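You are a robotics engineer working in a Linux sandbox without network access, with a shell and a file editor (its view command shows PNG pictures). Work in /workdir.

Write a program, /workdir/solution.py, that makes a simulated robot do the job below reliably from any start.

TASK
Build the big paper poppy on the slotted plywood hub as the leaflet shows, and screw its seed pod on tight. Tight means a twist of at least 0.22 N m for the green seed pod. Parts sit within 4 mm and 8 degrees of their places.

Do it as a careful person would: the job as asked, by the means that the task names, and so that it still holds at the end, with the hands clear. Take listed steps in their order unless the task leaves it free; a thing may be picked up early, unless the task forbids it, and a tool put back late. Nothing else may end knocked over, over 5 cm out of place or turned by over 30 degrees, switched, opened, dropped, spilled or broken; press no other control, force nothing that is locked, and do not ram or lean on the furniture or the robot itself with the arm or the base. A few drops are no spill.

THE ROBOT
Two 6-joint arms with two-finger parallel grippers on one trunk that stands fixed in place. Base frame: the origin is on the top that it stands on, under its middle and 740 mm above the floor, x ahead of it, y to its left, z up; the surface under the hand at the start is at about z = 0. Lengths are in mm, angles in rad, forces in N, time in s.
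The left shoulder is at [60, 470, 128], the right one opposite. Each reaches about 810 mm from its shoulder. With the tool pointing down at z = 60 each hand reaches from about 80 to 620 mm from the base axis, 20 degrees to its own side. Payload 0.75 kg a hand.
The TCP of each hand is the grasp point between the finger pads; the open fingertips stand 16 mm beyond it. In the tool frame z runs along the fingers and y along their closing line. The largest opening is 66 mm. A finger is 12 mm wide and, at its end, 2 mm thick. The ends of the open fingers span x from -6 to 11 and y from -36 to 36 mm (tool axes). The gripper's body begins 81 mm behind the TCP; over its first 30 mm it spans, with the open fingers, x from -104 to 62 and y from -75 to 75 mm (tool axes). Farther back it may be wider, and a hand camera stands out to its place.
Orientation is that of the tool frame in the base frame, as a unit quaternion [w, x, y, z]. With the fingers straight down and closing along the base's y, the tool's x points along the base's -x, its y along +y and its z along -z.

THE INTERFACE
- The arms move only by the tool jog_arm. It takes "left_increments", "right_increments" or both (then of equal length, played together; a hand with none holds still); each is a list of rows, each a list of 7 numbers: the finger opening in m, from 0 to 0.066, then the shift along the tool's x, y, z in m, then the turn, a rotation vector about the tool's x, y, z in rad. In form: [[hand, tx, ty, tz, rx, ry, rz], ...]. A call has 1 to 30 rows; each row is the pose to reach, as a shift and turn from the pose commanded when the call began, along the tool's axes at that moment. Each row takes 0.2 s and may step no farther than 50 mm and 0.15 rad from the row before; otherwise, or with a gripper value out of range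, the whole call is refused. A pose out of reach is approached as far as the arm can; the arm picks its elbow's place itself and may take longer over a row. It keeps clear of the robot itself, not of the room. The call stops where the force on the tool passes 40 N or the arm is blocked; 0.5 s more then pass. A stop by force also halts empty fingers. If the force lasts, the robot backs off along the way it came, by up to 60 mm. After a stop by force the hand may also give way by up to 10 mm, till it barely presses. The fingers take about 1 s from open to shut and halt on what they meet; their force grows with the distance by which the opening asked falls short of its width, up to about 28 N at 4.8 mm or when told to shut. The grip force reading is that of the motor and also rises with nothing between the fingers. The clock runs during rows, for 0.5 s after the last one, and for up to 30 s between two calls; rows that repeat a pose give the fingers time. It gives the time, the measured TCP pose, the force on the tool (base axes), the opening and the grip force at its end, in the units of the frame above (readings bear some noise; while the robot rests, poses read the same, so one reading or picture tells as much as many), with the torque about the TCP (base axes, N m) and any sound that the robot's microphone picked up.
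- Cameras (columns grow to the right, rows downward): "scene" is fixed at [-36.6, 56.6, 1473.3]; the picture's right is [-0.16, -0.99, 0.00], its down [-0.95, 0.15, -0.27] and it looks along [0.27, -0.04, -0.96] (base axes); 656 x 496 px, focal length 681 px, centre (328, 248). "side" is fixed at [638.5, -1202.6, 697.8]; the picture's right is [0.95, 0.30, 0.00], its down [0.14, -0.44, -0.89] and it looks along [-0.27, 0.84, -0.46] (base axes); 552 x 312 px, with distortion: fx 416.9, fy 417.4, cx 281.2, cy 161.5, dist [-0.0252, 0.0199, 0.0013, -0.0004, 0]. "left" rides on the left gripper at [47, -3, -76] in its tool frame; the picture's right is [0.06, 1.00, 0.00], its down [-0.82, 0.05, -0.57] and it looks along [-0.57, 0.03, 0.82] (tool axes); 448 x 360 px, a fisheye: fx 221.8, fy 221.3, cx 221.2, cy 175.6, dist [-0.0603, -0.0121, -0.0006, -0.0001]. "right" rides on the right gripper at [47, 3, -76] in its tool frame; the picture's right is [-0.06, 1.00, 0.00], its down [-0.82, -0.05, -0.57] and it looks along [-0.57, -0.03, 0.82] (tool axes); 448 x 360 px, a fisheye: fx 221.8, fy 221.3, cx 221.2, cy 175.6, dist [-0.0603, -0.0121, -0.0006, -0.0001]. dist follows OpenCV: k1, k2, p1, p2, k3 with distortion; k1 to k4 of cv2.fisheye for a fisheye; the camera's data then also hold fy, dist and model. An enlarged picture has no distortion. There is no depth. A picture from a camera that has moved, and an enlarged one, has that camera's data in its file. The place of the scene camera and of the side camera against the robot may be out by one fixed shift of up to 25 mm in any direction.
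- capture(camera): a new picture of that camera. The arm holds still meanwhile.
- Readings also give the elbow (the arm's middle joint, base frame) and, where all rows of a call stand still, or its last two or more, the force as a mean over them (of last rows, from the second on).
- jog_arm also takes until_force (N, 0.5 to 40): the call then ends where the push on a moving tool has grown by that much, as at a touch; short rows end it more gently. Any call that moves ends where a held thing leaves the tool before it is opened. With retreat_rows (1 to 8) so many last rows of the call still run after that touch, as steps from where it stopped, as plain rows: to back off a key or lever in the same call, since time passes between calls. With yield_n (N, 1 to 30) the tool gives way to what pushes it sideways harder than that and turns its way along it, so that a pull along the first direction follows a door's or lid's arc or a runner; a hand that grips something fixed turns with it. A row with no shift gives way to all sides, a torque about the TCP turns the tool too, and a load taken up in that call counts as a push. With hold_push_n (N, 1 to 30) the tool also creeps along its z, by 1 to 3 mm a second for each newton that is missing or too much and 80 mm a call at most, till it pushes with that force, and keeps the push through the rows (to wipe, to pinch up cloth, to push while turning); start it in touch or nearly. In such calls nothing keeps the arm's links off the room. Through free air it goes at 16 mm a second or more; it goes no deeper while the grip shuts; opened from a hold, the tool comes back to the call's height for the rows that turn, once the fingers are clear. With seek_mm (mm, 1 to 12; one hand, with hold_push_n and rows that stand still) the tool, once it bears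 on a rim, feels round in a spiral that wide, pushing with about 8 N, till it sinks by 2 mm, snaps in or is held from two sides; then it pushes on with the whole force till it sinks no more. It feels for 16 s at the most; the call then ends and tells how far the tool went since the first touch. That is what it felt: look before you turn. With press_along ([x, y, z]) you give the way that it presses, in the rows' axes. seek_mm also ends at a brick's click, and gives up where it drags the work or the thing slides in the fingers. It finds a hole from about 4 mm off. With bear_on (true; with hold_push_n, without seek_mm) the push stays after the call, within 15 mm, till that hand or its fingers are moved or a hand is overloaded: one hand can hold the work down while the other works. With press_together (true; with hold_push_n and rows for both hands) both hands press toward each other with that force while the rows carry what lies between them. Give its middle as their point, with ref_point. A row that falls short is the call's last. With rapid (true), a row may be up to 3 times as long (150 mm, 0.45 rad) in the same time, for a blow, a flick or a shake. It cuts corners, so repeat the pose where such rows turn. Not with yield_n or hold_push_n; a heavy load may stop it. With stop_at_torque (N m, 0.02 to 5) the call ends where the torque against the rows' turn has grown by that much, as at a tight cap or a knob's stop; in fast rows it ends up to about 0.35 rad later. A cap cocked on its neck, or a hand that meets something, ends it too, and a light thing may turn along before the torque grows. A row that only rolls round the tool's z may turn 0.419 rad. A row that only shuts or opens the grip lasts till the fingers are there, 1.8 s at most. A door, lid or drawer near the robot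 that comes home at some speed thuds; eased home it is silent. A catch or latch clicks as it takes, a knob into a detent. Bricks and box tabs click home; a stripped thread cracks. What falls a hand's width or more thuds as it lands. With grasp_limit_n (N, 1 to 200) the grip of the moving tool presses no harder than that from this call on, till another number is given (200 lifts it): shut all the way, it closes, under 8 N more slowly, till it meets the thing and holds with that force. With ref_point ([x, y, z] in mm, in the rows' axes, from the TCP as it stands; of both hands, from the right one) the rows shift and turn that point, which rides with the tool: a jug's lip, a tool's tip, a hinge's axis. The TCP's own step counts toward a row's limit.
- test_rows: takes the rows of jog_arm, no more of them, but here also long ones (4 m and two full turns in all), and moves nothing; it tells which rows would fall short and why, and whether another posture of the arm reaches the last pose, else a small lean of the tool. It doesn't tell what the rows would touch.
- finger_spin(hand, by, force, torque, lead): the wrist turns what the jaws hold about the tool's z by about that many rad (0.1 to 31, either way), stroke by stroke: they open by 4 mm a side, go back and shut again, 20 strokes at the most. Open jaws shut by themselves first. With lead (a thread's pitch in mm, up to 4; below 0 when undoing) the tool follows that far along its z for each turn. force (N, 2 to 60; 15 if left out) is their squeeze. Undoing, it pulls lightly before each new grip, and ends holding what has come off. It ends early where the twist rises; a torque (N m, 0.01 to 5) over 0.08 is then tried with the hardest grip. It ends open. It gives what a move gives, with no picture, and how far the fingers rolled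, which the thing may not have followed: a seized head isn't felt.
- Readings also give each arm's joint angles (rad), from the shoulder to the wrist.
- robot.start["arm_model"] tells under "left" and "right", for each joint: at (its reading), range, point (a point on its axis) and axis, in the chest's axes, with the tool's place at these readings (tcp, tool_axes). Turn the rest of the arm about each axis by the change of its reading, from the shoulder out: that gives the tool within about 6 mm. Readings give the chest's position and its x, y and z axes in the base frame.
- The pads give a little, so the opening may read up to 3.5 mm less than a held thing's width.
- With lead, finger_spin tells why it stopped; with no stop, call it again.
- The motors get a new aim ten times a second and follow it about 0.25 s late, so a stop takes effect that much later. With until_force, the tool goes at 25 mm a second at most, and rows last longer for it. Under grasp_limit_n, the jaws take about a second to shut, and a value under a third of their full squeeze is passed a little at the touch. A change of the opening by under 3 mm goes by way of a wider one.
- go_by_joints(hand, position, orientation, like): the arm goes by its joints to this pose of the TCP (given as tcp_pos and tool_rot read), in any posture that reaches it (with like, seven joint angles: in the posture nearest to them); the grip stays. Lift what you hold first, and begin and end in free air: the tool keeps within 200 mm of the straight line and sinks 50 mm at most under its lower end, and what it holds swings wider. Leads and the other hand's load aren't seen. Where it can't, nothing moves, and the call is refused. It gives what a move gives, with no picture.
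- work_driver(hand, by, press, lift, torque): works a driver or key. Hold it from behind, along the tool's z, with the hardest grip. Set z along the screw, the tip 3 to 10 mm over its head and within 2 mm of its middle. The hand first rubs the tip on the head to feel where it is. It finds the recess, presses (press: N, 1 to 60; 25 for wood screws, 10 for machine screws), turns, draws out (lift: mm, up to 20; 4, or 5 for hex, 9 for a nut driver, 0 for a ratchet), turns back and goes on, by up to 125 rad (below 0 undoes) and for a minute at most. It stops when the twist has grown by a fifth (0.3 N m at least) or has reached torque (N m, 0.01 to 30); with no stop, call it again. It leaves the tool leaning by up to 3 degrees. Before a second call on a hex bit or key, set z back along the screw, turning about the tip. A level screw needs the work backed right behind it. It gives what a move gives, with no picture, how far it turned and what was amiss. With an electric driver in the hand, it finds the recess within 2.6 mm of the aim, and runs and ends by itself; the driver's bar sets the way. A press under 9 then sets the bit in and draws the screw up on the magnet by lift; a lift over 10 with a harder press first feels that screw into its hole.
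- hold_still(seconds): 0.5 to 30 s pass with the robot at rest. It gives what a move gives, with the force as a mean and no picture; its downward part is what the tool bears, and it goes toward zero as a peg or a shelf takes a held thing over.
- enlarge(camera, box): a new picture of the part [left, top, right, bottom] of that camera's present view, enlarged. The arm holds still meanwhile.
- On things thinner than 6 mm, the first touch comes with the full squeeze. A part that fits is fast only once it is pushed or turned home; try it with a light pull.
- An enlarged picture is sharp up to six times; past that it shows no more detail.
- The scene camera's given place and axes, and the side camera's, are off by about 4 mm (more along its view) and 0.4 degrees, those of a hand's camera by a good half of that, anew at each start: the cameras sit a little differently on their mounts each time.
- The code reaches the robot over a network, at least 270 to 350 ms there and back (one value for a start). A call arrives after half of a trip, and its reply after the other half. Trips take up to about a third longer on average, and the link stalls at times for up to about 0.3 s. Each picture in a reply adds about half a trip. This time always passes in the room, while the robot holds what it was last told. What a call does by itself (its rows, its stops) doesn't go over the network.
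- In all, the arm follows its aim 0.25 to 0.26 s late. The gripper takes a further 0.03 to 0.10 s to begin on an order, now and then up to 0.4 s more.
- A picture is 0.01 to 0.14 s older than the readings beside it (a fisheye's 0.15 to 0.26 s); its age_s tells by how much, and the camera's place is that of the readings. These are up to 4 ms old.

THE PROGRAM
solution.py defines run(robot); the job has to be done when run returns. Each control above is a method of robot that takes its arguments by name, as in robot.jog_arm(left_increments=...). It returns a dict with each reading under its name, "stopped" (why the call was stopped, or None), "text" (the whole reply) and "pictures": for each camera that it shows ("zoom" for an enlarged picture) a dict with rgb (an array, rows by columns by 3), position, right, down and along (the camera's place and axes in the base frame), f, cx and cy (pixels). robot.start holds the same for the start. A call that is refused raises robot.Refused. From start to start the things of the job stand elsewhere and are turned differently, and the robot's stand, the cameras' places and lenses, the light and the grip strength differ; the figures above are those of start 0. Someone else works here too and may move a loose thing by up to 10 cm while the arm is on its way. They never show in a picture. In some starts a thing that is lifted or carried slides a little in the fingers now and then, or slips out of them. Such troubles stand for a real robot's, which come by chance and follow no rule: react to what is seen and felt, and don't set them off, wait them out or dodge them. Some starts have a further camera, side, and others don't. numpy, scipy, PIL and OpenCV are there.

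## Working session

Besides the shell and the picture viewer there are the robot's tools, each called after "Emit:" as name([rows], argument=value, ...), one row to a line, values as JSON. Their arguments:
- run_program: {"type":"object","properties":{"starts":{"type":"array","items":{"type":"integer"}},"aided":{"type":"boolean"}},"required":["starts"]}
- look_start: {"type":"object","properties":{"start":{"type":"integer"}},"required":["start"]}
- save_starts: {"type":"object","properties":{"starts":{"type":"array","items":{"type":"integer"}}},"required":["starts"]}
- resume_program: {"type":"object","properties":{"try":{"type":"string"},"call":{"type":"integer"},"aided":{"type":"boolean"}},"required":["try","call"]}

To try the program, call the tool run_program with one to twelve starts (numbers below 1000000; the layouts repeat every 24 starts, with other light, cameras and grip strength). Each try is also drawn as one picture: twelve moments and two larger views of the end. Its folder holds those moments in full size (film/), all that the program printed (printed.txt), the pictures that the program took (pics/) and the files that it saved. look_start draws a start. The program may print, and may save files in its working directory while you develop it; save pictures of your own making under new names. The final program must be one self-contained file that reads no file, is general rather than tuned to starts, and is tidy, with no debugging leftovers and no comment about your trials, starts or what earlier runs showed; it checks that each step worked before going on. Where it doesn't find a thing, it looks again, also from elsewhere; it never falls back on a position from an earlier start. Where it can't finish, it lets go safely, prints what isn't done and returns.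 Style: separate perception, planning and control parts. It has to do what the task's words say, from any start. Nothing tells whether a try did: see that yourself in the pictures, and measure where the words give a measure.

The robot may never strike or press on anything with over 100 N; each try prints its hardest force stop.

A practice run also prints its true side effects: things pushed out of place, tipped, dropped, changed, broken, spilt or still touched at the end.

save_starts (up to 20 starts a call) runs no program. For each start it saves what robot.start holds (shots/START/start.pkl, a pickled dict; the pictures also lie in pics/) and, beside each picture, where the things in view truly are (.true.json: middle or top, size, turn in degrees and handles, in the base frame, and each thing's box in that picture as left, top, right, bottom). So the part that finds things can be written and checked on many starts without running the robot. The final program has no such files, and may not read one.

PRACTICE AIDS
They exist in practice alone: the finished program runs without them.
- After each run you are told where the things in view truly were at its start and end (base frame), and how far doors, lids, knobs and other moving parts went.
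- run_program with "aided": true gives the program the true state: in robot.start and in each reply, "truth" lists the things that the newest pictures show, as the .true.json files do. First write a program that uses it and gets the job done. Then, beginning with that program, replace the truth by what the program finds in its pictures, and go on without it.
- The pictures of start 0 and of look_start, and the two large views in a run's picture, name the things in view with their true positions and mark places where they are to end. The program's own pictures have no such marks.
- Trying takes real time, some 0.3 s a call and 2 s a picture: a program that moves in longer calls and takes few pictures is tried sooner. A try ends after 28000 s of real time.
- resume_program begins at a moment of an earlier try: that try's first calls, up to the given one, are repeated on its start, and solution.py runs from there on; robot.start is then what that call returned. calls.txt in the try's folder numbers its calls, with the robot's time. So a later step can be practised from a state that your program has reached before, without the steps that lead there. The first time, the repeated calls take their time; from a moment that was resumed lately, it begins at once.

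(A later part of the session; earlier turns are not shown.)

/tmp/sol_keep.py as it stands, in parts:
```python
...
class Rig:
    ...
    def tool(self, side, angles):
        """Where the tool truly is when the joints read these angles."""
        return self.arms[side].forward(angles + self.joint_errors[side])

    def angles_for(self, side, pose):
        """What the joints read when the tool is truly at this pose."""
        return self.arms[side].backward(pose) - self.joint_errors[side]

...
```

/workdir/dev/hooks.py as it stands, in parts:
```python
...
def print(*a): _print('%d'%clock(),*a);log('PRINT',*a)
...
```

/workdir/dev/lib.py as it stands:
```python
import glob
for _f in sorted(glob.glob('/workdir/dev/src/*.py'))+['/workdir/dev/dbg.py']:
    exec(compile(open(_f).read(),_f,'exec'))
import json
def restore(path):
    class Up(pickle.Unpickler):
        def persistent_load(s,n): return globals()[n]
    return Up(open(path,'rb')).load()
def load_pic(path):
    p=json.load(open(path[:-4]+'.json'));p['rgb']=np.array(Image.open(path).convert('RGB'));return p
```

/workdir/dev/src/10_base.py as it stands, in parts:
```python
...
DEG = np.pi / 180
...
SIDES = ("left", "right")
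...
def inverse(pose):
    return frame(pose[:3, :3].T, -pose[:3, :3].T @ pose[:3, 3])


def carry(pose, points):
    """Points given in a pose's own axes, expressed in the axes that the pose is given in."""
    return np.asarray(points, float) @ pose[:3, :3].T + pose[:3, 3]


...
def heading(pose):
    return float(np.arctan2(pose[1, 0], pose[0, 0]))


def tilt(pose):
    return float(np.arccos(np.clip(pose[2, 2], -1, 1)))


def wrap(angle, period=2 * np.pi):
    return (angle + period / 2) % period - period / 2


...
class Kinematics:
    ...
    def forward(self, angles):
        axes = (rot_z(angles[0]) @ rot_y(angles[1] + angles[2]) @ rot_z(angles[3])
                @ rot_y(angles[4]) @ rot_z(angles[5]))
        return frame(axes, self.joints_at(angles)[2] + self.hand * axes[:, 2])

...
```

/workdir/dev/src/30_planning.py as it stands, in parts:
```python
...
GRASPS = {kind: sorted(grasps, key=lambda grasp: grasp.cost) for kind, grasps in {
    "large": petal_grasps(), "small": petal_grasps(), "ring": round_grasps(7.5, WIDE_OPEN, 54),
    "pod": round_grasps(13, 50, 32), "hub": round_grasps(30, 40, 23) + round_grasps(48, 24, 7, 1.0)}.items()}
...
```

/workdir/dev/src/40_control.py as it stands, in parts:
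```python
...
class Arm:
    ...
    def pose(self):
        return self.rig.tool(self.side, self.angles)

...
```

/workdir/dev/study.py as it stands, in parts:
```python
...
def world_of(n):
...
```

Emit:
run_program(starts=[0,3,4,8,9,11,12,13,14,15], aided=true)

```text
start 0: the program ran to its end; ended at 1215 s after 647 calls; force stops 0; side effects: none; picture: runs/027_start0/film.png
truly, at the start (base frame, mm): slotted plywood hub middle [425.0, -102.0, 30.0], turned 90.0 degrees; large red petal middle [220.0, 317.0, 36.0], turned 104.0 degrees; large red petal middle [519.0, 356.0, 8.0], turned 90.0 degrees; large red petal middle [255.0, 175.0, 36.0], turned 104.0 degrees; large red petal middle [439.0, 183.0, 22.0], turned -162.0 degrees; small orange petal middle [271.0, -9.0, 9.0], turned -7.0 degrees; small orange petal middle [478.0, -261.0, 9.0], turned -78.0 degrees; small orange petal middle [50.0, -302.0, 9.0], turned -123.0 degrees; small orange petal middle [515.0, -406.0, 9.0], turned -104.0 degrees; black stamen ring middle [440.0, 27.0, 6.0], turned 145.0 degrees; green seed pod middle [180.0, -105.0, 15.0], turned -108.0 degrees; large petal board middle [334.0, 214.0, 14.0], turned -76.0 degrees; small petal board middle [354.0, -304.0, 14.0], turned -90.0 degrees; leaflet middle [682.0, 4.0, 133.0], turned -92.0 degrees
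truly, at the end (base frame, mm): slotted plywood hub middle [223.0, -63.0, 30.0], turned 141.0 degrees; large red petal middle [306.0, -129.0, 30.0], turned -39.0 degrees; large red petal middle [140.0, 3.0, 30.0], turned 141.0 degrees; large red petal middle [289.0, 20.0, 30.0], turned 51.0 degrees; large red petal middle [157.0, -145.0, 30.0], turned -129.0 degrees; small orange petal middle [230.0, -134.0, 49.0], turned -84.0 degrees; small orange petal middle [152.0, -70.0, 49.0], turned -174.0 degrees; small orange petal middle [294.0, -56.0, 49.0], turned 6.0 degrees; small orange petal middle [215.0, 8.0, 49.0], turned 96.0 degrees; black stamen ring middle [223.0, -64.0, 44.0], turned 15.0 degrees; green seed pod middle [223.0, -63.0, 65.0], turned 142.0 degrees
1214 The poppy is built, and its seed pod has borne a twist of 0.38 N m.

start 3: the program ran to its end; ended at 843 s after 457 calls; force stops 0; side effects: none; picture: runs/027_start3/film.png
truly, at the start (base frame, mm): slotted plywood hub middle [475.0, -131.0, 30.0], turned -84.0 degrees; large red petal middle [187.0, 322.0, 8.0], turned 117.0 degrees; large red petal middle [502.0, 375.0, 8.0], turned 128.0 degrees; large red petal middle [318.0, 93.0, 36.0], turned 93.0 degrees; large red petal middle [490.0, 101.0, 36.0], turned 93.0 degrees; small orange petal middle [109.0, -281.0, 9.0], turned 116.0 degrees; small orange petal middle [492.0, -309.0, 12.0], turned -69.0 degrees; small orange petal middle [212.0, -565.0, 9.0], turned 108.0 degrees; small orange petal middle [565.0, -495.0, 9.0], turned 116.0 degrees; black stamen ring middle [153.0, 101.0, 6.0], turned 172.0 degrees; green seed pod middle [342.0, -181.0, 15.0], turned 166.0 degrees; small petal board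 middle [381.0, -383.0, 14.0], turned -104.0 degrees; large petal board middle [403.0, 116.0, 14.0], turned -87.0 degrees; leaflet middle [696.0, -151.0, 133.0], turned -89.0 degrees; notebook middle [690.0, -720.0, 7.0], turned -82.0 degrees
truly, at the end (base frame, mm): slotted plywood hub middle [198.0, 28.0, 30.0], turned -38.0 degrees; large red petal middle [114.0, 92.0, 30.0], turned 142.0 degrees; large red petal middle [133.0, -56.0, 30.0], turned -128.0 degrees; large red petal middle [263.0, 112.0, 30.0], turned 52.0 degrees; large red petal middle [282.0, -37.0, 30.0], turned -38.0 degrees; small orange petal middle [109.0, -281.0, 9.0], turned 116.0 degrees; small orange petal middle [271.0, 37.0, 47.0], turned 7.0 degrees; small orange petal middle [126.0, 19.0, 47.0], turned -173.0 degrees; small orange petal middle [189.0, 100.0, 47.0], turned 97.0 degrees; black stamen ring middle [213.0, -185.0, 6.0], turned 171.0 degrees; green seed pod middle [342.0, -181.0, 15.0], turned 166.0 degrees
524 Setback: the large petal doesn't sit right.
832 Setback: no arm can get on from here.
832 Setback: no arm can get on from here.
832 Setback: no arm can get on from here.
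832 Setback: no arm can get on from here.
832 Setback: no arm can get on from here.
832 Setback: no arm can get on from here.
832 Setback: no arm can get on from here.
832 Setback: no arm can get on from here.
832 Not done: 1 x small petal not fitted, 1 x stamen ring not fitted, 1 x seed pod not fitted, the seed pod is not screwed tight.

start 4: the program ran to its end; ended at 1344 s after 734 calls; force stops 0; side effects: none; picture: runs/027_start4/film.png
truly, at the start (base frame, mm): slotted plywood hub middle [347.0, 2.0, 30.0], turned -90.0 degrees; large red petal middle [285.0, 305.0, 20.0], turned 57.0 degrees; large red petal middle [586.0, 476.0, 8.0], turned 143.0 degrees; large red petal middle [163.0, -14.0, 8.0], turned -36.0 degrees; large red petal middle [493.0, 217.0, 18.0], turned -167.0 degrees; small orange petal middle [446.0, -159.0, 12.0], turned -52.0 degrees; small orange petal middle [474.0, -35.0, 9.0], turned -180.0 degrees; small orange petal middle [294.0, -371.0, 11.0], turned 30.0 degrees; small orange petal middle [466.0, -433.0, 9.0], turned 144.0 degrees; black stamen ring middle [511.0, 69.0, 6.0], turned -162.0 degrees; green seed pod middle [221.0, -214.0, 15.0], turned -157.0 degrees; small petal board middle [354.0, -254.0, 14.0], turned -90.0 degrees; large petal board middle [408.0, 253.0, 14.0], turned -88.0 degrees; leaflet middle [704.0, -14.0, 133.0], turned -93.0 degrees
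truly, at the end (base frame, mm): slotted plywood hub middle [245.0, 21.0, 30.0], turned -71.0 degrees; large red petal middle [280.0, -79.0, 30.0], turned -71.0 degrees; large red petal middle [345.0, 57.0, 30.0], turned 19.0 degrees; large red petal middle [145.0, -14.0, 30.0], turned -161.0 degrees; large red petal middle [211.0, 121.0, 30.0], turned 109.0 degrees; small orange petal middle [181.0, 53.0, 49.0], turned 154.0 degrees; small orange petal middle [276.0, 86.0, 49.0], turned 65.0 degrees; small orange petal middle [310.0, -9.0, 49.0], turned -25.0 degrees; small orange petal middle [214.0, -43.0, 49.0], turned -116.0 degrees; black stamen ring middle [245.0, 22.0, 44.0], turned 94.0 degrees; green seed pod middle [245.0, 21.0, 65.0], turned 80.0 degrees
743 Setback: the small petal can't be fitted as it sits in the fingers.
1343 The poppy is built, and its seed pod has borne a twist of 0.29 N m.

start 8: the program ran to its end; ended at 1222 s after 665 calls; force stops 0; side effects: none; picture: runs/027_start8/film.png
truly, at the start (base frame, mm): slotted plywood hub middle [387.0, 98.0, 30.0], turned -97.0 degrees; large red petal middle [268.0, 530.0, 8.0], turned 11.0 degrees; large red petal middle [573.0, 410.0, 8.0], turned 22.0 degrees; large red petal middle [0.0, 176.0, 8.0], turned 176.0 degrees; large red petal middle [396.0, 277.0, 17.0], turned 171.0 degrees; small orange petal middle [97.0, -126.0, 9.0], turned 109.0 degrees; small orange petal middle [425.0, -68.0, 9.0], turned -86.0 degrees; small orange petal middle [279.0, -368.0, 9.0], turned 41.0 degrees; small orange petal middle [444.0, -333.0, 9.0], turned -34.0 degrees; black stamen ring middle [229.0, 129.0, 6.0], turned 44.0 degrees; green seed pod middle [193.0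, -18.0, 15.0], turned 30.0 degrees; large petal board middle [321.0, 313.0, 14.0], turned -90.0 degrees; small petal board middle [233.0, -185.0, 14.0], turned -79.0 degrees; leaflet middle [636.0, 35.0, 133.0], turned -92.0 degrees
truly, at the end (base frame, mm): slotted plywood hub middle [235.0, 63.0, 30.0], turned -80.0 degrees; large red petal middle [339.0, 82.0, 30.0], turned 10.0 degrees; large red petal middle [215.0, 167.0, 30.0], turned 100.0 degrees; large red petal middle [130.0, 44.0, 30.0], turned -170.0 degrees; large red petal middle [254.0, -42.0, 30.0], turned -80.0 degrees; small orange petal middle [176.0, 103.0, 49.0], turned 145.0 degrees; small orange petal middle [276.0, 121.0, 49.0], turned 55.0 degrees; small orange petal middle [194.0, 4.0, 49.0], turned -125.0 degrees; small orange petal middle [294.0, 22.0, 49.0], turned -34.0 degrees; black stamen ring middle [234.0, 63.0, 44.0], turned -127.0 degrees; green seed pod middle [235.0, 63.0, 65.0], turned -163.0 degrees
1221 The poppy is built, and its seed pod has borne a twist of 0.30 N m.

start 9: the program ran to its end; ended at 428 s after 227 calls; force stops 0; side effects: none; picture: runs/027_start9/film.png
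truly, at the start (base frame, mm): slotted plywood hub middle [379.0, -145.0, 30.0], turned 9.0 degrees; large red petal middle [120.0, 285.0, 8.0], turned -128.0 degrees; large red petal middle [635.0, 228.0, 8.0], turned -41.0 degrees; large red petal middle [238.0, 70.0, 12.0], turned 84.0 degrees; large red petal middle [450.0, 73.0, 36.0], turned 88.0 degrees; small orange petal middle [74.0, -240.0, 9.0], turned 81.0 degrees; small orange petal middle [436.0, -351.0, 53.0], turned -88.0 degrees; small orange petal middle [325.0, -616.0, 9.0], turned -93.0 degrees; small orange petal middle [522.0, -523.0, 9.0], turned -79.0 degrees; black stamen ring middle [221.0, -176.0, 6.0], turned 111.0 degrees; green seed pod middle [120.0, -1.0, 15.0], turned 79.0 degrees; large petal board middle [365.0, 96.0, 14.0], turned -92.0 degrees; small petal board middle [368.0, -372.0, 14.0], turned -88.0 degrees; leaflet middle [712.0, -230.0, 133.0], turned -88.0 degrees
truly, at the end (base frame, mm): slotted plywood hub middle [404.0, -148.0, 30.0], turned 55.0 degrees; large red petal middle [120.0, 285.0, 8.0], turned -128.0 degrees; large red petal middle [464.0, -60.0, 30.0], turned 55.0 degrees; large red petal middle [491.0, -208.0, 30.0], turned -35.0 degrees; large red petal middle [317.0, -87.0, 30.0], turned 145.0 degrees; small orange petal middle [74.0, -240.0, 9.0], turned 81.0 degrees; small orange petal middle [436.0, -351.0, 53.0], turned -88.0 degrees; small orange petal middle [325.0, -616.0, 9.0], turned -93.0 degrees; small orange petal middle [522.0, -523.0, 9.0], turned -79.0 degrees; black stamen ring middle [221.0, -176.0, 6.0], turned 111.0 degrees; green seed pod middle [120.0, -1.0, 15.0], turned 79.0 degrees
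415 Setback: no arm can get on from here.
415 Setback: no arm can get on from here.
415 Setback: no arm can get on from here.
415 Setback: no arm can get on from here.
415 Setback: no arm can get on from here.
415 Setback: no arm can get on from here.
415 Setback: no arm can get on from here.
415 Setback: no arm can get on from here.
415 Not done: 1 x large petal not fitted, 4 x small petal not fitted, 1 x stamen ring not fitted, 1 x seed pod not fitted, the seed pod is not screwed tight.

start 11: the program ran to its end; ended at 492 s after 258 calls; force stops 0; side effects: none; picture: runs/027_start11/film.png
truly, at the start (base frame, mm): slotted plywood hub middle [474.0, 87.0, 30.0], turned -78.0 degrees; large red petal middle [191.0, 617.0, 8.0], turned 83.0 degrees; large red petal middle [525.0, 617.0, 8.0], turned 92.0 degrees; large red petal middle [203.0, 296.0, 36.0], turned 104.0 degrees; large red petal middle [477.0, 304.0, 8.0], turned -3.0 degrees; small orange petal middle [266.0, -65.0, 19.0], turned -5.0 degrees; small orange petal middle [423.0, -86.0, 53.0], turned -90.0 degrees; small orange petal middle [269.0, -270.0, 9.0], turned -95.0 degrees; small orange petal middle [431.0, -326.0, 9.0], turned -26.0 degrees; black stamen ring middle [215.0, 120.0, 6.0], turned -124.0 degrees; green seed pod middle [106.0, -27.0, 15.0], turned 116.0 degrees; small petal board middle [354.0, -104.0, 14.0], turned -90.0 degrees; large petal board middle [282.0, 335.0, 14.0], turned -76.0 degrees; leaflet middle [709.0, 170.0, 133.0], turned -89.0 degrees
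truly, at the end (base frame, mm): slotted plywood hub middle [219.0, 65.0, 30.0], turned -108.0 degrees; large red petal middle [191.0, 617.0, 8.0], turned 83.0 degrees; large red petal middle [320.0, 31.0, 30.0], turned -18.0 degrees; large red petal middle [252.0, 165.0, 30.0], turned 72.0 degrees; large red petal middle [118.0, 96.0, 30.0], turned 162.0 degrees; small orange petal middle [83.0, -152.0, 9.0], turned -180.0 degrees; small orange petal middle [423.0, -86.0, 53.0], turned -90.0 degrees; small orange petal middle [269.0, -270.0, 9.0], turned -95.0 degrees; small orange petal middle [431.0, -326.0, 9.0], turned -26.0 degrees; black stamen ring middle [44.0, 226.0, 6.0], turned -125.0 degrees; green seed pod middle [410.0, 206.0, 15.0], turned 116.0 degrees
479 Setback: no arm can get on from here.
479 Setback: no arm can get on from here.
479 Setback: no arm can get on from here.
479 Setback: no arm can get on from here.
479 Setback: no arm can get on from here.
479 Setback: no arm can get on from here.
479 Setback: no arm can get on from here.
479 Setback: no arm can get on from here.
479 Not done: 1 x large petal not fitted, 4 x small petal not fitted, 1 x stamen ring not fitted, 1 x seed pod not fitted, the seed pod is not screwed tight.

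start 12: the program ran to its end; ended at 1189 s after 653 calls; force stops 0; side effects: none; picture: runs/027_start12/film.png
truly, at the start (base frame, mm): slotted plywood hub middle [361.0, 194.0, 30.0], turned -8.0 degrees; large red petal middle [224.0, 593.0, 8.0], turned 175.0 degrees; large red petal middle [431.0, 527.0, 10.0], turned -9.0 degrees; large red petal middle [252.0, 377.0, 36.0], turned 91.0 degrees; large red petal middle [424.0, 381.0, 36.0], turned 91.0 degrees; small orange petal middle [136.0, 152.0, 9.0], turned 80.0 degrees; small orange petal middle [541.0, -219.0, 9.0], turned 50.0 degrees; small orange petal middle [218.0, -273.0, 9.0], turned 23.0 degrees; small orange petal middle [180.0, -25.0, 9.0], turned 160.0 degrees; black stamen ring middle [227.0, 248.0, 6.0], turned 84.0 degrees; green seed pod middle [199.0, -170.0, 15.0], turned -73.0 degrees; small petal board middle [354.0, -104.0, 14.0], turned -90.0 degrees; large petal board middle [338.0, 398.0, 14.0], turned -89.0 degrees; leaflet middle [666.0, 190.0, 133.0], turned -90.0 degrees
truly, at the end (base frame, mm): slotted plywood hub middle [257.0, 77.0, 30.0], turned -38.0 degrees; large red petal middle [173.0, 143.0, 30.0], turned 142.0 degrees; large red petal middle [322.0, 161.0, 30.0], turned 52.0 degrees; large red petal middle [340.0, 12.0, 30.0], turned -38.0 degrees; large red petal middle [191.0, -6.0, 30.0], turned -128.0 degrees; small orange petal middle [186.0, 69.0, 49.0], turned -173.0 degrees; small orange petal middle [265.0, 6.0, 49.0], turned -83.0 degrees; small orange petal middle [328.0, 85.0, 49.0], turned 7.0 degrees; small orange petal middle [248.0, 148.0, 49.0], turned 97.0 degrees; black stamen ring middle [258.0, 77.0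, 44.0], turned -153.0 degrees; green seed pod middle [257.0, 77.0, 65.0], turned 114.0 degrees
1188 The poppy is built, and its seed pod has borne a twist of 0.47 N m.

start 13: the program ran to its end; ended at 444 s after 222 calls; force stops 0; side effects: none; picture: runs/027_start13/film.png
truly, at the start (base frame, mm): slotted plywood hub middle [415.0, -7.0, 30.0], turned -12.0 degrees; large red petal middle [261.0, 505.0, 8.0], turned 85.0 degrees; large red petal middle [478.0, 470.0, 8.0], turned -28.0 degrees; large red petal middle [235.0, 244.0, 36.0], turned 90.0 degrees; large red petal middle [422.0, 227.0, 18.0], turned -167.0 degrees; small orange petal middle [10.0, -247.0, 9.0], turned 145.0 degrees; small orange petal middle [492.0, -245.0, 9.0], turned 47.0 degrees; small orange petal middle [121.0, -10.0, 9.0], turned 171.0 degrees; small orange petal middle [323.0, -522.0, 9.0], turned -63.0 degrees; black stamen ring middle [275.0, 106.0, 6.0], turned 57.0 degrees; green seed pod middle [179.0, -123.0, 15.0], turned 13.0 degrees; small petal board middle [304.0, -254.0, 14.0], turned -90.0 degrees; large petal board middle [321.0, 263.0, 14.0], turned -90.0 degrees; leaflet middle [647.0, 51.0, 133.0], turned -89.0 degrees
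truly, at the end (base frame, mm): slotted plywood hub middle [336.0, 5.0, 30.0], turned -41.0 degrees; large red petal middle [261.0, 505.0, 8.0], turned 85.0 degrees; large red petal middle [256.0, 74.0, 30.0], turned 139.0 degrees; large red petal middle [416.0, -65.0, 30.0], turned -41.0 degrees; large red petal middle [406.0, 84.0, 30.0], turned 49.0 degrees; small orange petal middle [10.0, -247.0, 9.0], turned 145.0 degrees; small orange petal middle [492.0, -245.0, 9.0], turned 47.0 degrees; small orange petal middle [121.0, -10.0, 9.0], turned 171.0 degrees; small orange petal middle [323.0, -522.0, 9.0], turned -63.0 degrees; black stamen ring middle [119.0, 147.0, 6.0], turned 58.0 degrees; green seed pod middle [179.0, -123.0, 15.0], turned 13.0 degrees
430 Setback: no arm can get on from here.
430 Setback: no arm can get on from here.
430 Setback: no arm can get on from here.
430 Setback: no arm can get on from here.
430 Setback: no arm can get on from here.
430 Setback: no arm can get on from here.
430 Setback: no arm can get on from here.
430 Setback: no arm can get on from here.
430 Not done: 1 x large petal not fitted, 4 x small petal not fitted, 1 x stamen ring not fitted, 1 x seed pod not fitted, the seed pod is not screwed tight.

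start 14: the program ran to its end; ended at 708 s after 390 calls; force stops 0; side effects: none; picture: runs/027_start14/film.png
truly, at the start (base frame, mm): slotted plywood hub middle [300.0, -50.0, 30.0], turned -90.0 degrees; large red petal middle [250.0, 394.0, 8.0], turned 84.0 degrees; large red petal middle [408.0, 357.0, 8.0], turned -1.0 degrees; large red petal middle [217.0, 214.0, 36.0], turned 79.0 degrees; large red petal middle [385.0, 180.0, 36.0], turned 79.0 degrees; small orange petal middle [69.0, -198.0, 9.0], turned 24.0 degrees; small orange petal middle [481.0, -63.0, 9.0], turned 61.0 degrees; small orange petal middle [213.0, -400.0, 12.0], turned -30.0 degrees; small orange petal middle [464.0, -338.0, 9.0], turned -23.0 degrees; black stamen ring middle [177.0, -37.0, 6.0], turned -10.0 degrees; green seed pod middle [410.0, 33.0, 15.0], turned 74.0 degrees; large petal board middle [305.0, 215.0, 14.0], turned -101.0 degrees; small petal board middle [304.0, -304.0, 14.0], turned -90.0 degrees; leaflet middle [663.0, -78.0, 133.0], turned -89.0 degrees
truly, at the end (base frame, mm): slotted plywood hub middle [230.0, -27.0, 30.0], turned -90.0 degrees; large red petal middle [336.0, -27.0, 30.0], turned 0.0 degrees; large red petal middle [230.0, 78.0, 30.0], turned 90.0 degrees; large red petal middle [230.0, -133.0, 30.0], turned -90.0 degrees; large red petal middle [124.0, -28.0, 30.0], turned -180.0 degrees; small orange petal middle [282.0, -79.0, 47.0], turned -45.0 degrees; small orange petal middle [281.0, 25.0, 47.0], turned 45.0 degrees; small orange petal middle [213.0, -400.0, 12.0], turned -30.0 degrees; small orange petal middle [178.0, 24.0, 47.0], turned 135.0 degrees; black stamen ring middle [74.0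, 128.0, 6.0], turned -10.0 degrees; green seed pod middle [410.0, 33.0, 15.0], turned 74.0 degrees
696 Setback: no arm can get on from here.
696 Setback: no arm can get on from here.
696 Setback: no arm can get on from here.
696 Setback: no arm can get on from here.
696 Setback: no arm can get on from here.
696 Setback: no arm can get on from here.
696 Setback: no arm can get on from here.
696 Setback: no arm can get on from here.
696 Not done: 1 x small petal not fitted, 1 x stamen ring not fitted, 1 x seed pod not fitted, the seed pod is not screwed tight.

start 15: the program ran to its end; ended at 811 s after 443 calls; force stops 0; side effects: none; picture: runs/027_start15/film.png
truly, at the start (base frame, mm): slotted plywood hub middle [336.0, 39.0, 30.0], turned -179.0 degrees; large red petal middle [255.0, 519.0, 8.0], turned -164.0 degrees; large red petal middle [474.0, 549.0, 8.0], turned 179.0 degrees; large red petal middle [182.0, 257.0, 16.0], turned -79.0 degrees; large red petal middle [401.0, 232.0, 36.0], turned 80.0 degrees; small orange petal middle [305.0, -142.0, 53.0], turned -89.0 degrees; small orange petal middle [520.0, 40.0, 9.0], turned -43.0 degrees; small orange petal middle [164.0, -319.0, 9.0], turned 156.0 degrees; small orange petal middle [540.0, -328.0, 9.0], turned 108.0 degrees; black stamen ring middle [174.0, -1.0, 6.0], turned -169.0 degrees; green seed pod middle [525.0, -114.0, 15.0], turned -153.0 degrees; large petal board middle [319.0, 265.0, 14.0], turned -100.0 degrees; small petal board middle [375.0, -159.0, 14.0], turned -89.0 degrees
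truly, at the end (base frame, mm): slotted plywood hub middle [215.0, 28.0, 30.0], turned 167.0 degrees; large red petal middle [318.0, 4.0, 30.0], turned -13.0 degrees; large red petal middle [191.0, -75.0, 30.0], turned -103.0 degrees; large red petal middle [239.0, 131.0, 30.0], turned 77.0 degrees; large red petal middle [112.0, 52.0, 30.0], turned 167.0 degrees; small orange petal middle [277.0, 67.0, 47.0], turned 32.0 degrees; small orange petal middle [153.0, -10.0, 47.0], turned -148.0 degrees; small orange petal middle [164.0, -319.0, 9.0], turned 156.0 degrees; small orange petal middle [176.0, 90.0, 47.0], turned 122.0 degrees; black stamen ring middle [33.0, -128.0, 6.0], turned -166.0 degrees; green seed pod middle [525.0, -114.0, 15.0], turned -153.0 degrees
45 Setback: the views of the hub disagree.
801 Setback: no arm can get on from here.
801 Setback: no arm can get on from here.
801 Setback: no arm can get on from here.
801 Setback: no arm can get on from here.
801 Setback: no arm can get on from here.
801 Setback: no arm can get on from here.
801 Setback: no arm can get on from here.
801 Setback: no arm can get on from here.
801 Not done: 1 x small petal not fitted, 1 x stamen ring not fitted, 1 x seed pod not fitted, the seed pod is not screwed tight.
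```

```bash
cd /workdir/dev; grep -c "" src/*.py | tr '\n' ' '; cat > a_near.py <<'E'
from study import *
def dist(k,a):
    x,y,z=carry(inverse(k.forward(a)),(*k.shoulder[:2],26));return np.linalg.norm((x,max(abs(y)-31,0),z+54))
for n in range(24):
    w=world_of(n)
    for p in w.loose:
        for side in SIDES:
            k=rig.arms[side];o=(p.pose[:3,3]-k.shoulder)[:2];r=np.linalg.norm(o)
            if r>235: continue
            res=[]
            for g in GRASPS[p.kind]:
                a=rig.angles_for(side,p.pose@g.tool)
                if min((a-k.low).min(),(k.high-a).min(),a[4]-.4)>.04: res.append((round(dist(k,a)),g.fits,round(np.degrees(np.arcsin(g.tool[0,2])))))
            res.sort(reverse=True)
            if not res or res[0][0]<215: print(n,p.kind,side,'r %.0f'%r,'yaw-bearing %.0f'%(wrap(heading(p.pose)-np.arctan2(o[1],o[0]))/DEG),'tilt %.0f'%(tilt(p.pose)/DEG),res[:2],[x for x in res if x[1]][:1])
E
python3 a_near.py
```

```text
src/10_base.py:284 src/20_vision.py:298 src/24_search.py:222 src/26_rig.py:84 src/28_world.py:102 src/29_sight.py:101 src/30_planning.py:414 src/40_control.py:239 src/50_job.py:497 1 large left r 166 yaw-bearing -48 tilt 17 [(188, True, -12), (183, True, -4)] [(188, True, -12)]
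2 ring left r 174 yaw-bearing 59 tilt 0 [(214, True, -14), (206, True, -23)] [(214, True, -14)]
3 small right r 154 yaw-bearing 55 tilt 41 [(189, True, -12), (185, True, -4)] [(189, True, -12)]
5 small right r 175 yaw-bearing 60 tilt 41 [(202, True, -12), (199, True, -4)] [(202, True, -12)]
8 large left r 157 yaw-bearing -7 tilt 22 [(212, True, -12), (206, True, -4)] [(212, True, -12)]
9 large left r 169 yaw-bearing -73 tilt 22 [(171, True, -12), (169, True, -4)] [(171, True, -12)]
10 large left r 157 yaw-bearing -12 tilt 24 [(212, True, -12), (206, True, -4)] [(212, True, -12)]
10 small right r 184 yaw-bearing 80 tilt 41 [(186, True, -12), (184, True, -4)] [(186, True, -12)]
11 large left r 152 yaw-bearing 48 tilt 22 [(180, True, -12), (175, True, -4)] [(180, True, -12)]
13 large left r 197 yaw-bearing 92 tilt 22 [(179, True, 20), (179, True, 12)] [(179, True, 20)]
14 small right r 142 yaw-bearing -75 tilt 46 [(159, True, -12), (157, True, -4)] [(159, True, -12)]
15 small right r 204 yaw-bearing 118 tilt 41 [(190, False, 60), (188, True, 60)] [(188, True, 60)]
16 large left r 153 yaw-bearing 51 tilt 22 [(178, True, -12), (173, True, -4)] [(178, True, -12)]
16 large left r 116 yaw-bearing -41 tilt 22 [(153, True, -12), (148, True, -4)] [(153, True, -12)]
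16 small right r 140 yaw-bearing -57 tilt 41 [(174, True, -12), (171, True, -4)] [(174, True, -12)]
17 large left r 139 yaw-bearing 58 tilt 22 [(159, True, -12), (155, True, -4)] [(159, True, -12)]
17 small right r 140 yaw-bearing 1 tilt 27 [(202, True, -12), (196, True, -4)] [(202, True, -12)]
19 small right r 210 yaw-bearing -93 tilt 41 [(192, True, -4), (192, True, -12)] [(192, True, -4)]
23 small right r 212 yaw-bearing -80 tilt 41 [(212, True, -12), (210, True, -4)] [(212, True, -12)]
```

```bash
cd /workdir/dev; ls; wc -l src/*; cat src/10_base.py
```

```text
a_l.py
a_l2.py
a_map.py
a_map2.py
a_map3.py
a_mask.py
a_near.py
a_r.py
a_rt.py
a_st.py
build.sh
col.py
col2.py
dbg.py
e1.py
e10.py
e2.py
e3.py
e4.py
e5.py
e6.py
e7.py
e8.py
e9.py
ed.py
fit0.py
fit1.py
fit2.py
fit3.py
fit4.py
fit5.py
fit6.py
hooks.py
lg.sh
lib.py
m.py
maprows.pkl
p1.py
p2.py
p3.py
p4.py
src
study.py
t1.py
t2.py
t_loose.py
truth.pkl
x_base.py
x_kin.py
xlib.py
   284 src/10_base.py
   298 src/20_vision.py
   222 src/24_search.py
    84 src/26_rig.py
   102 src/28_world.py
   101 src/29_sight.py
   414 src/30_planning.py
   239 src/40_control.py
   497 src/50_job.py
  2241 total
"""Build the paper poppy: four large petals, four small petals, the stamen ring, the seed pod.

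The file has five parts: geometry, perception, planning, control and the job itself.
Lengths are in mm and angles in rad; a pose is a 4 x 4 matrix in the robot's base frame.
"""
import contextlib
import copy
import itertools
from collections import Counter, namedtuple
from dataclasses import dataclass
from functools import lru_cache

import cv2
import numpy as np
from scipy.interpolate import CubicSpline
from scipy.optimize import least_squares
from scipy.spatial import cKDTree
from scipy.spatial.transform import Rotation

# ======================================================================================
# Geometry: poses, the parts' shapes and the arms' kinematics
# ======================================================================================

DEG = np.pi / 180
UP = np.array([0.0, 0.0, 1.0])
SIDES = ("left", "right")


def rot_x(angle):
    c, s = np.cos(angle), np.sin(angle)
    return np.array([[1, 0, 0], [0, c, -s], [0, s, c]])


def rot_y(angle):
    c, s = np.cos(angle), np.sin(angle)
    return np.array([[c, 0, s], [0, 1, 0], [-s, 0, c]])


def rot_z(angle):
    c, s = np.cos(angle), np.sin(angle)
    return np.array([[c, -s, 0], [s, c, 0], [0, 0, 1]])


def turn_matrix(vector):
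    return cv2.Rodrigues(np.asarray(vector, float))[0]


def turn_vector(matrix):
    return Rotation.from_matrix(matrix[:3, :3]).as_rotvec()


def frame(rotation=None, position=(0, 0, 0)):
    pose = np.eye(4)
    if rotation is not None:
        pose[:3, :3] = rotation
    pose[:3, 3] = position
    return pose


def shift(x=0.0, y=0.0, z=0.0):
    return frame(None, (x, y, z))


def inverse(pose):
    return frame(pose[:3, :3].T, -pose[:3, :3].T @ pose[:3, 3])


def carry(pose, points):
    """Points given in a pose's own axes, expressed in the axes that the pose is given in."""
    return np.asarray(points, float) @ pose[:3, :3].T + pose[:3, 3]


def nudge(step):
    """The pose for six small numbers: a rotation vector, then a shift."""
    return frame(turn_matrix(step[:3]), step[3:])


def difference(pose, other):
    """The nudge, in the axes of pose, that leads from pose to other."""
    between = inverse(pose) @ other
    return np.r_[turn_vector(between), between[:3, 3]]


def distance(pose, other):
    return float(np.linalg.norm(pose[:3, 3] - other[:3, 3]))


def heading(pose):
    return float(np.arctan2(pose[1, 0], pose[0, 0]))


def tilt(pose):
    return float(np.arccos(np.clip(pose[2, 2], -1, 1)))


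def wrap(angle, period=2 * np.pi):
    return (angle + period / 2) % period - period / 2


def unit(vectors):
    return vectors / np.maximum(np.linalg.norm(vectors, axis=-1, keepdims=True), 1e-9)


def circle(radius, height, count=24):
    angles = np.arange(count) * 2 * np.pi / count
    return np.c_[radius * np.cos(angles), radius * np.sin(angles), np.full(count, float(height))]


def drum(radius, low, high, count=24):
    return np.r_[circle(radius, low, count), circle(radius, high, count)]


def rectangle(half_x, half_y, height=0.0):
    return np.array([(half_x, half_y, height), (-half_x, half_y, height),
                     (-half_x, -half_y, height), (half_x, -half_y, height)])


def block(low, high, pitch=1e9):
    """A grid of points that fills a box, its corners included."""
    axes = [np.linspace(a, b, int((b - a) / pitch) + 2) if b > a else [a] for a, b in zip(low, high)]
    return np.stack(np.meshgrid(*axes, indexing="ij"), -1).reshape(-1, 3).astype(float)


DOWN = rot_y(np.pi)  # the tool's axes with the fingers straight down

# The hub's frame lies in the middle of its underside, with x toward an outer slot.
HUB_RADIUS, HUB_TOP = 68.0, 20.0
BOSS_RADIUS, BOSS_TOP = 12.0, 38.0
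STUD_RADIUS, STUD_TOP = 4.0, 60.0
SLOT_HALF, SLOT_FLOOR, SLOT_PITCH = np.array([6.3, 8.3]), 4.0, 3.7 * DEG
SLOTS = [frame(rot_z(k * np.pi / 4)) @ shift(x=28.0 if k % 2 else 52.0, z=SLOT_FLOOR) for k in range(8)]
SLOTS_FOR = {"large": (0, 2, 4, 6), "small": (1, 3, 5, 7)}

# A petal's frame lies in the middle of its peg's foot, with x toward the blade.
PEG_HALF, PEG_HEIGHT, PEG_BEVEL = np.array([6.0, 8.0]), 33.0, 0.7
PEG_CORNERS = block((*-PEG_HALF, 0), (*PEG_HALF, PEG_HEIGHT))

# The ring's and the pod's frames lie in the middle of their undersides.
RING_RADIUS, RING_PLATE = 29.0, 3.0
RING_CORE, RING_TOP, RING_HOLE = 17.3, 12.0, 4.6
POD_RADIUS, POD_TOP, POD_TRAVEL, THREAD_PITCH = 17.0, 30.0, 8.3, 1.25
POD_PROFILE = ((14.9, 0.0), (14.9, 10.8), (16.4, 13.0), (17.0, 19.0), (16.7, 25.0), (14.0, 28.2))

# A petal board's frame lies in the middle of its underside; it has a socket at each corner.
BOARD_HALVES, BOARD_TOP = ((111.0, 98.0), (94.0, 89.0)), 12.0
SOCKET_INSET, SOCKET_HALF, SOCKET_TOP, SOCKET_PITCH = 25.0, 14.0, 27.0, 5 * DEG

# The leaflet's frame lies in the middle of its lower edge, with x toward its back.
LEAFLET_HALF, LEAFLET_HEIGHT, LEAFLET_LEAN = 210.0, 265.0, 27 * DEG
POLE_RADIUS, POLE_FOOT, ARM_FOOT = 22.0, 50.0, 112.0


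class Blade:
    """A petal's paper blade, given by its side edge (root to corner) and half of its far rim."""

    def __init__(self, side, rim, rest_pitch):
        side, rim, mirror = np.array(side), np.array(rim), np.array([1, -1, 1])
        self.side = CubicSpline(np.linspace(0, 1, len(side)), side)
        across = np.r_[side[-1:], rim, rim[-2::-1] * mirror, side[-1:] * mirror]
        self.rim = CubicSpline(np.linspace(0, 1, len(across)), across)
        self.root, self.tip, self.rest_pitch = side[0] * (1, 0, 1), rim[-1], rest_pitch
        self.border = self.contour(0.0)
        self.coloured = self.contour(0.27)
        self.middle = self.coloured.mean(0)

    def contour(self, start):
        """The closed edge of the blade from a share of its length outward."""
        side = self.side(np.linspace(start, 1, 12))
        return np.r_[side, self.rim(np.linspace(0, 1, 12))[1:-1], side[::-1] * (1, -1, 1)]

    def spine(self, along):
        return self.root + np.multiply.outer(along, self.tip - self.root)

    def surface(self):
        rows = []
        for along in np.linspace(0.04, 1, 14):
            edge, middle = self.side(along), self.spine(along)
            across = np.linspace(-1, 1, int(edge[1] / 4) + 2)
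            rows.append(middle + np.c_[across ** 2, across, across ** 2] * (edge - middle))
        return np.concatenate(rows)

    def lying(self, yaw):
        """The pose of a petal that lies on the table with its peg at the origin."""
        return frame(rot_z(yaw) @ rot_y(self.rest_pitch), (0, 0, PEG_HALF[0] * np.sin(self.rest_pitch)))


BLADES = {
    "large": Blade([(6.0, 8.1, 19.0), (16.3, 16.9, 23.9), (25.2, 28.1, 27.7), (33.5, 39.5, 31.1),
                    (41.5, 50.6, 34.8), (49.7, 60.8, 38.7), (58.9, 68.9, 43.2), (68.7, 71.0, 48.7),
                    (77.8, 70.9, 55.6)],
                   [(95.1, 51.1, 50.7), (107.1, 27.5, 45.7), (110.7, 0.0, 45.1)], 22 * DEG),
    "small": Blade([(6.0, 8.3, 19.3), (13.8, 13.7, 27.7), (21.5, 21.8, 35.1), (28.6, 30.2, 41.9),
                    (35.1, 38.6, 49.3), (42.0, 45.9, 57.0), (48.9, 50.8, 65.9), (56.2, 51.7, 76.2),
                    (63.8, 52.0, 86.6)],
                   [(78.2, 36.8, 82.1), (86.2, 18.9, 78.6), (88.6, 0.0, 77.0)], 41 * DEG),
}


def stands(kind, pose):
    """Whether this is a petal that stands with its peg in a socket or a slot."""
    return kind in BLADES and tilt(pose) < 9 * DEG and pose[2, 3] < SOCKET_TOP - 8


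@dataclass(eq=False)
class Part:
    """A thing of the job: a "large" or "small" petal, the "ring", the "pod" or the "hub"."""
    kind: str
    pose: np.ndarray


@dataclass(eq=False)
class Board:
    pose: np.ndarray
    half: tuple

    def sockets(self):
        return carry(self.pose, rectangle(*np.subtract(self.half, SOCKET_INSET), BOARD_TOP))


# The assembly: the kind and pose of what belongs in each place on the hub, in the leaflet's order.
PLACES = {**{slot: (kind, SLOTS[slot]) for kind, slots in SLOTS_FOR.items() for slot in slots},
          "ring": ("ring", shift(z=BOSS_TOP)), "pod": ("pod", shift(z=BOSS_TOP + RING_TOP))}
# A petal goes in upright, and leans outward in its slot once it is let go.
RESTING = {place: (kind, pose @ frame(rot_y(SLOT_PITCH * (kind in BLADES)))) for place, (kind, pose) in PLACES.items()}

FINGER_TIP, PAD_X, WIDE_OPEN = 16.0, 3.0, 66.0
HAND_BOXES = np.array([((-24, -76, -100), (24, 76, -70)),      # the rail
                       ((20, -12, -96), (63, 12, -72)),        # the fisheye camera
                       ((-45, -30, -230), (30, 30, -100)),     # the wrist
                       ((-114, -28, -142), (-45, 28, -94))],   # the camera behind the hand
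                      float)


def finger_hull(opening, sign):
    """The corners of one finger, in the tool's axes."""
    sections = ((FINGER_TIP, -2.0, 8.4, 0.0, 2.0), (-42.0, -24.0, 24.0, 5.0, 29.0), (-72.0, -24.0, 24.0, 5.0, 29.0))
    return np.array([(x, sign * (opening / 2 + y), z) for z, x0, x1, y0, y1 in sections
                     for x in (x0, x1) for y in (y0, y1)])


class Kinematics:
    """One arm: waist, shoulder, elbow and a three-axis wrist. Angles are signed as on the right arm."""

    def __init__(self, model, chest):
        points = np.array(model["point"])
        self.shoulder = points[1] + chest
        self.upper = np.linalg.norm(points[3] - points[1])
        self.fore = np.linalg.norm(points[5] - points[3])
        self.hand = np.linalg.norm(np.array(model["tcp"]) - points[5])
        self.crank = np.arccos((points[3, 2] - points[1, 2]) / self.upper) - model["at"][1]
        self.low, self.high = np.delete(np.array(model["range"]), 2, 0).T
        self.high[2] = min(self.high[2], 2.87)  # folded farther, the hand meets the upper arm

    def joints_at(self, angles):
        """The places of the shoulder, the elbow and the wrist."""
        outward = np.array([np.cos(angles[0]), np.sin(angles[0]), 0])
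        first, second = angles[1] + self.crank, angles[1] + angles[2]
        elbow = self.shoulder + self.upper * (np.sin(first) * outward + np.cos(first) * UP)
        return self.shoulder, elbow, elbow + self.fore * (np.sin(second) * outward + np.cos(second) * UP)

    def forward(self, angles):
        axes = (rot_z(angles[0]) @ rot_y(angles[1] + angles[2]) @ rot_z(angles[3])
                @ rot_y(angles[4]) @ rot_z(angles[5]))
        return frame(axes, self.joints_at(angles)[2] + self.hand * axes[:, 2])

    def backward(self, pose):
        """The elbow-up angles for a pose; the arm is stretched out toward one that is too far."""
        wrist = pose[:3, 3] - self.hand * pose[:3, 2] - self.shoulder
        waist, out = np.arctan2(wrist[1], wrist[0]), np.hypot(wrist[0], wrist[1])
        cosine = (wrist @ wrist - self.upper ** 2 - self.fore ** 2) / (2 * self.upper * self.fore)
        bend = np.arccos(np.clip(cosine, -1, 1))
        first = np.arctan2(out, wrist[2]) - np.arctan2(self.fore * np.sin(bend), self.upper + self.fore * cosine)
        rest = (rot_z(waist) @ rot_y(first + bend)).T @ pose[:3, :3]
        return np.array([waist, first - self.crank, bend + self.crank, np.arctan2(rest[1, 2], rest[0, 2]),
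                         np.arccos(np.clip(rest[2, 2], -1, 1)), np.arctan2(rest[2, 1], -rest[2, 0])])

    def slack(self, angles):
        """How far the angles are from a joint's limit, a stretched elbow or wrist, or the arm's own foot."""
        slack = min((angles - self.low).min(), (self.high - angles).min(), angles[2] - self.crank - 0.15, angles[4] - 0.4)
        if angles[2] < 2.2:
            return slack
        x, y, z = carry(inverse(self.forward(angles)), (*self.shoulder[:2], 26))
        return min(slack, (np.linalg.norm((x, max(abs(y) - 31, 0), z + 54)) - 187) / 120)
```

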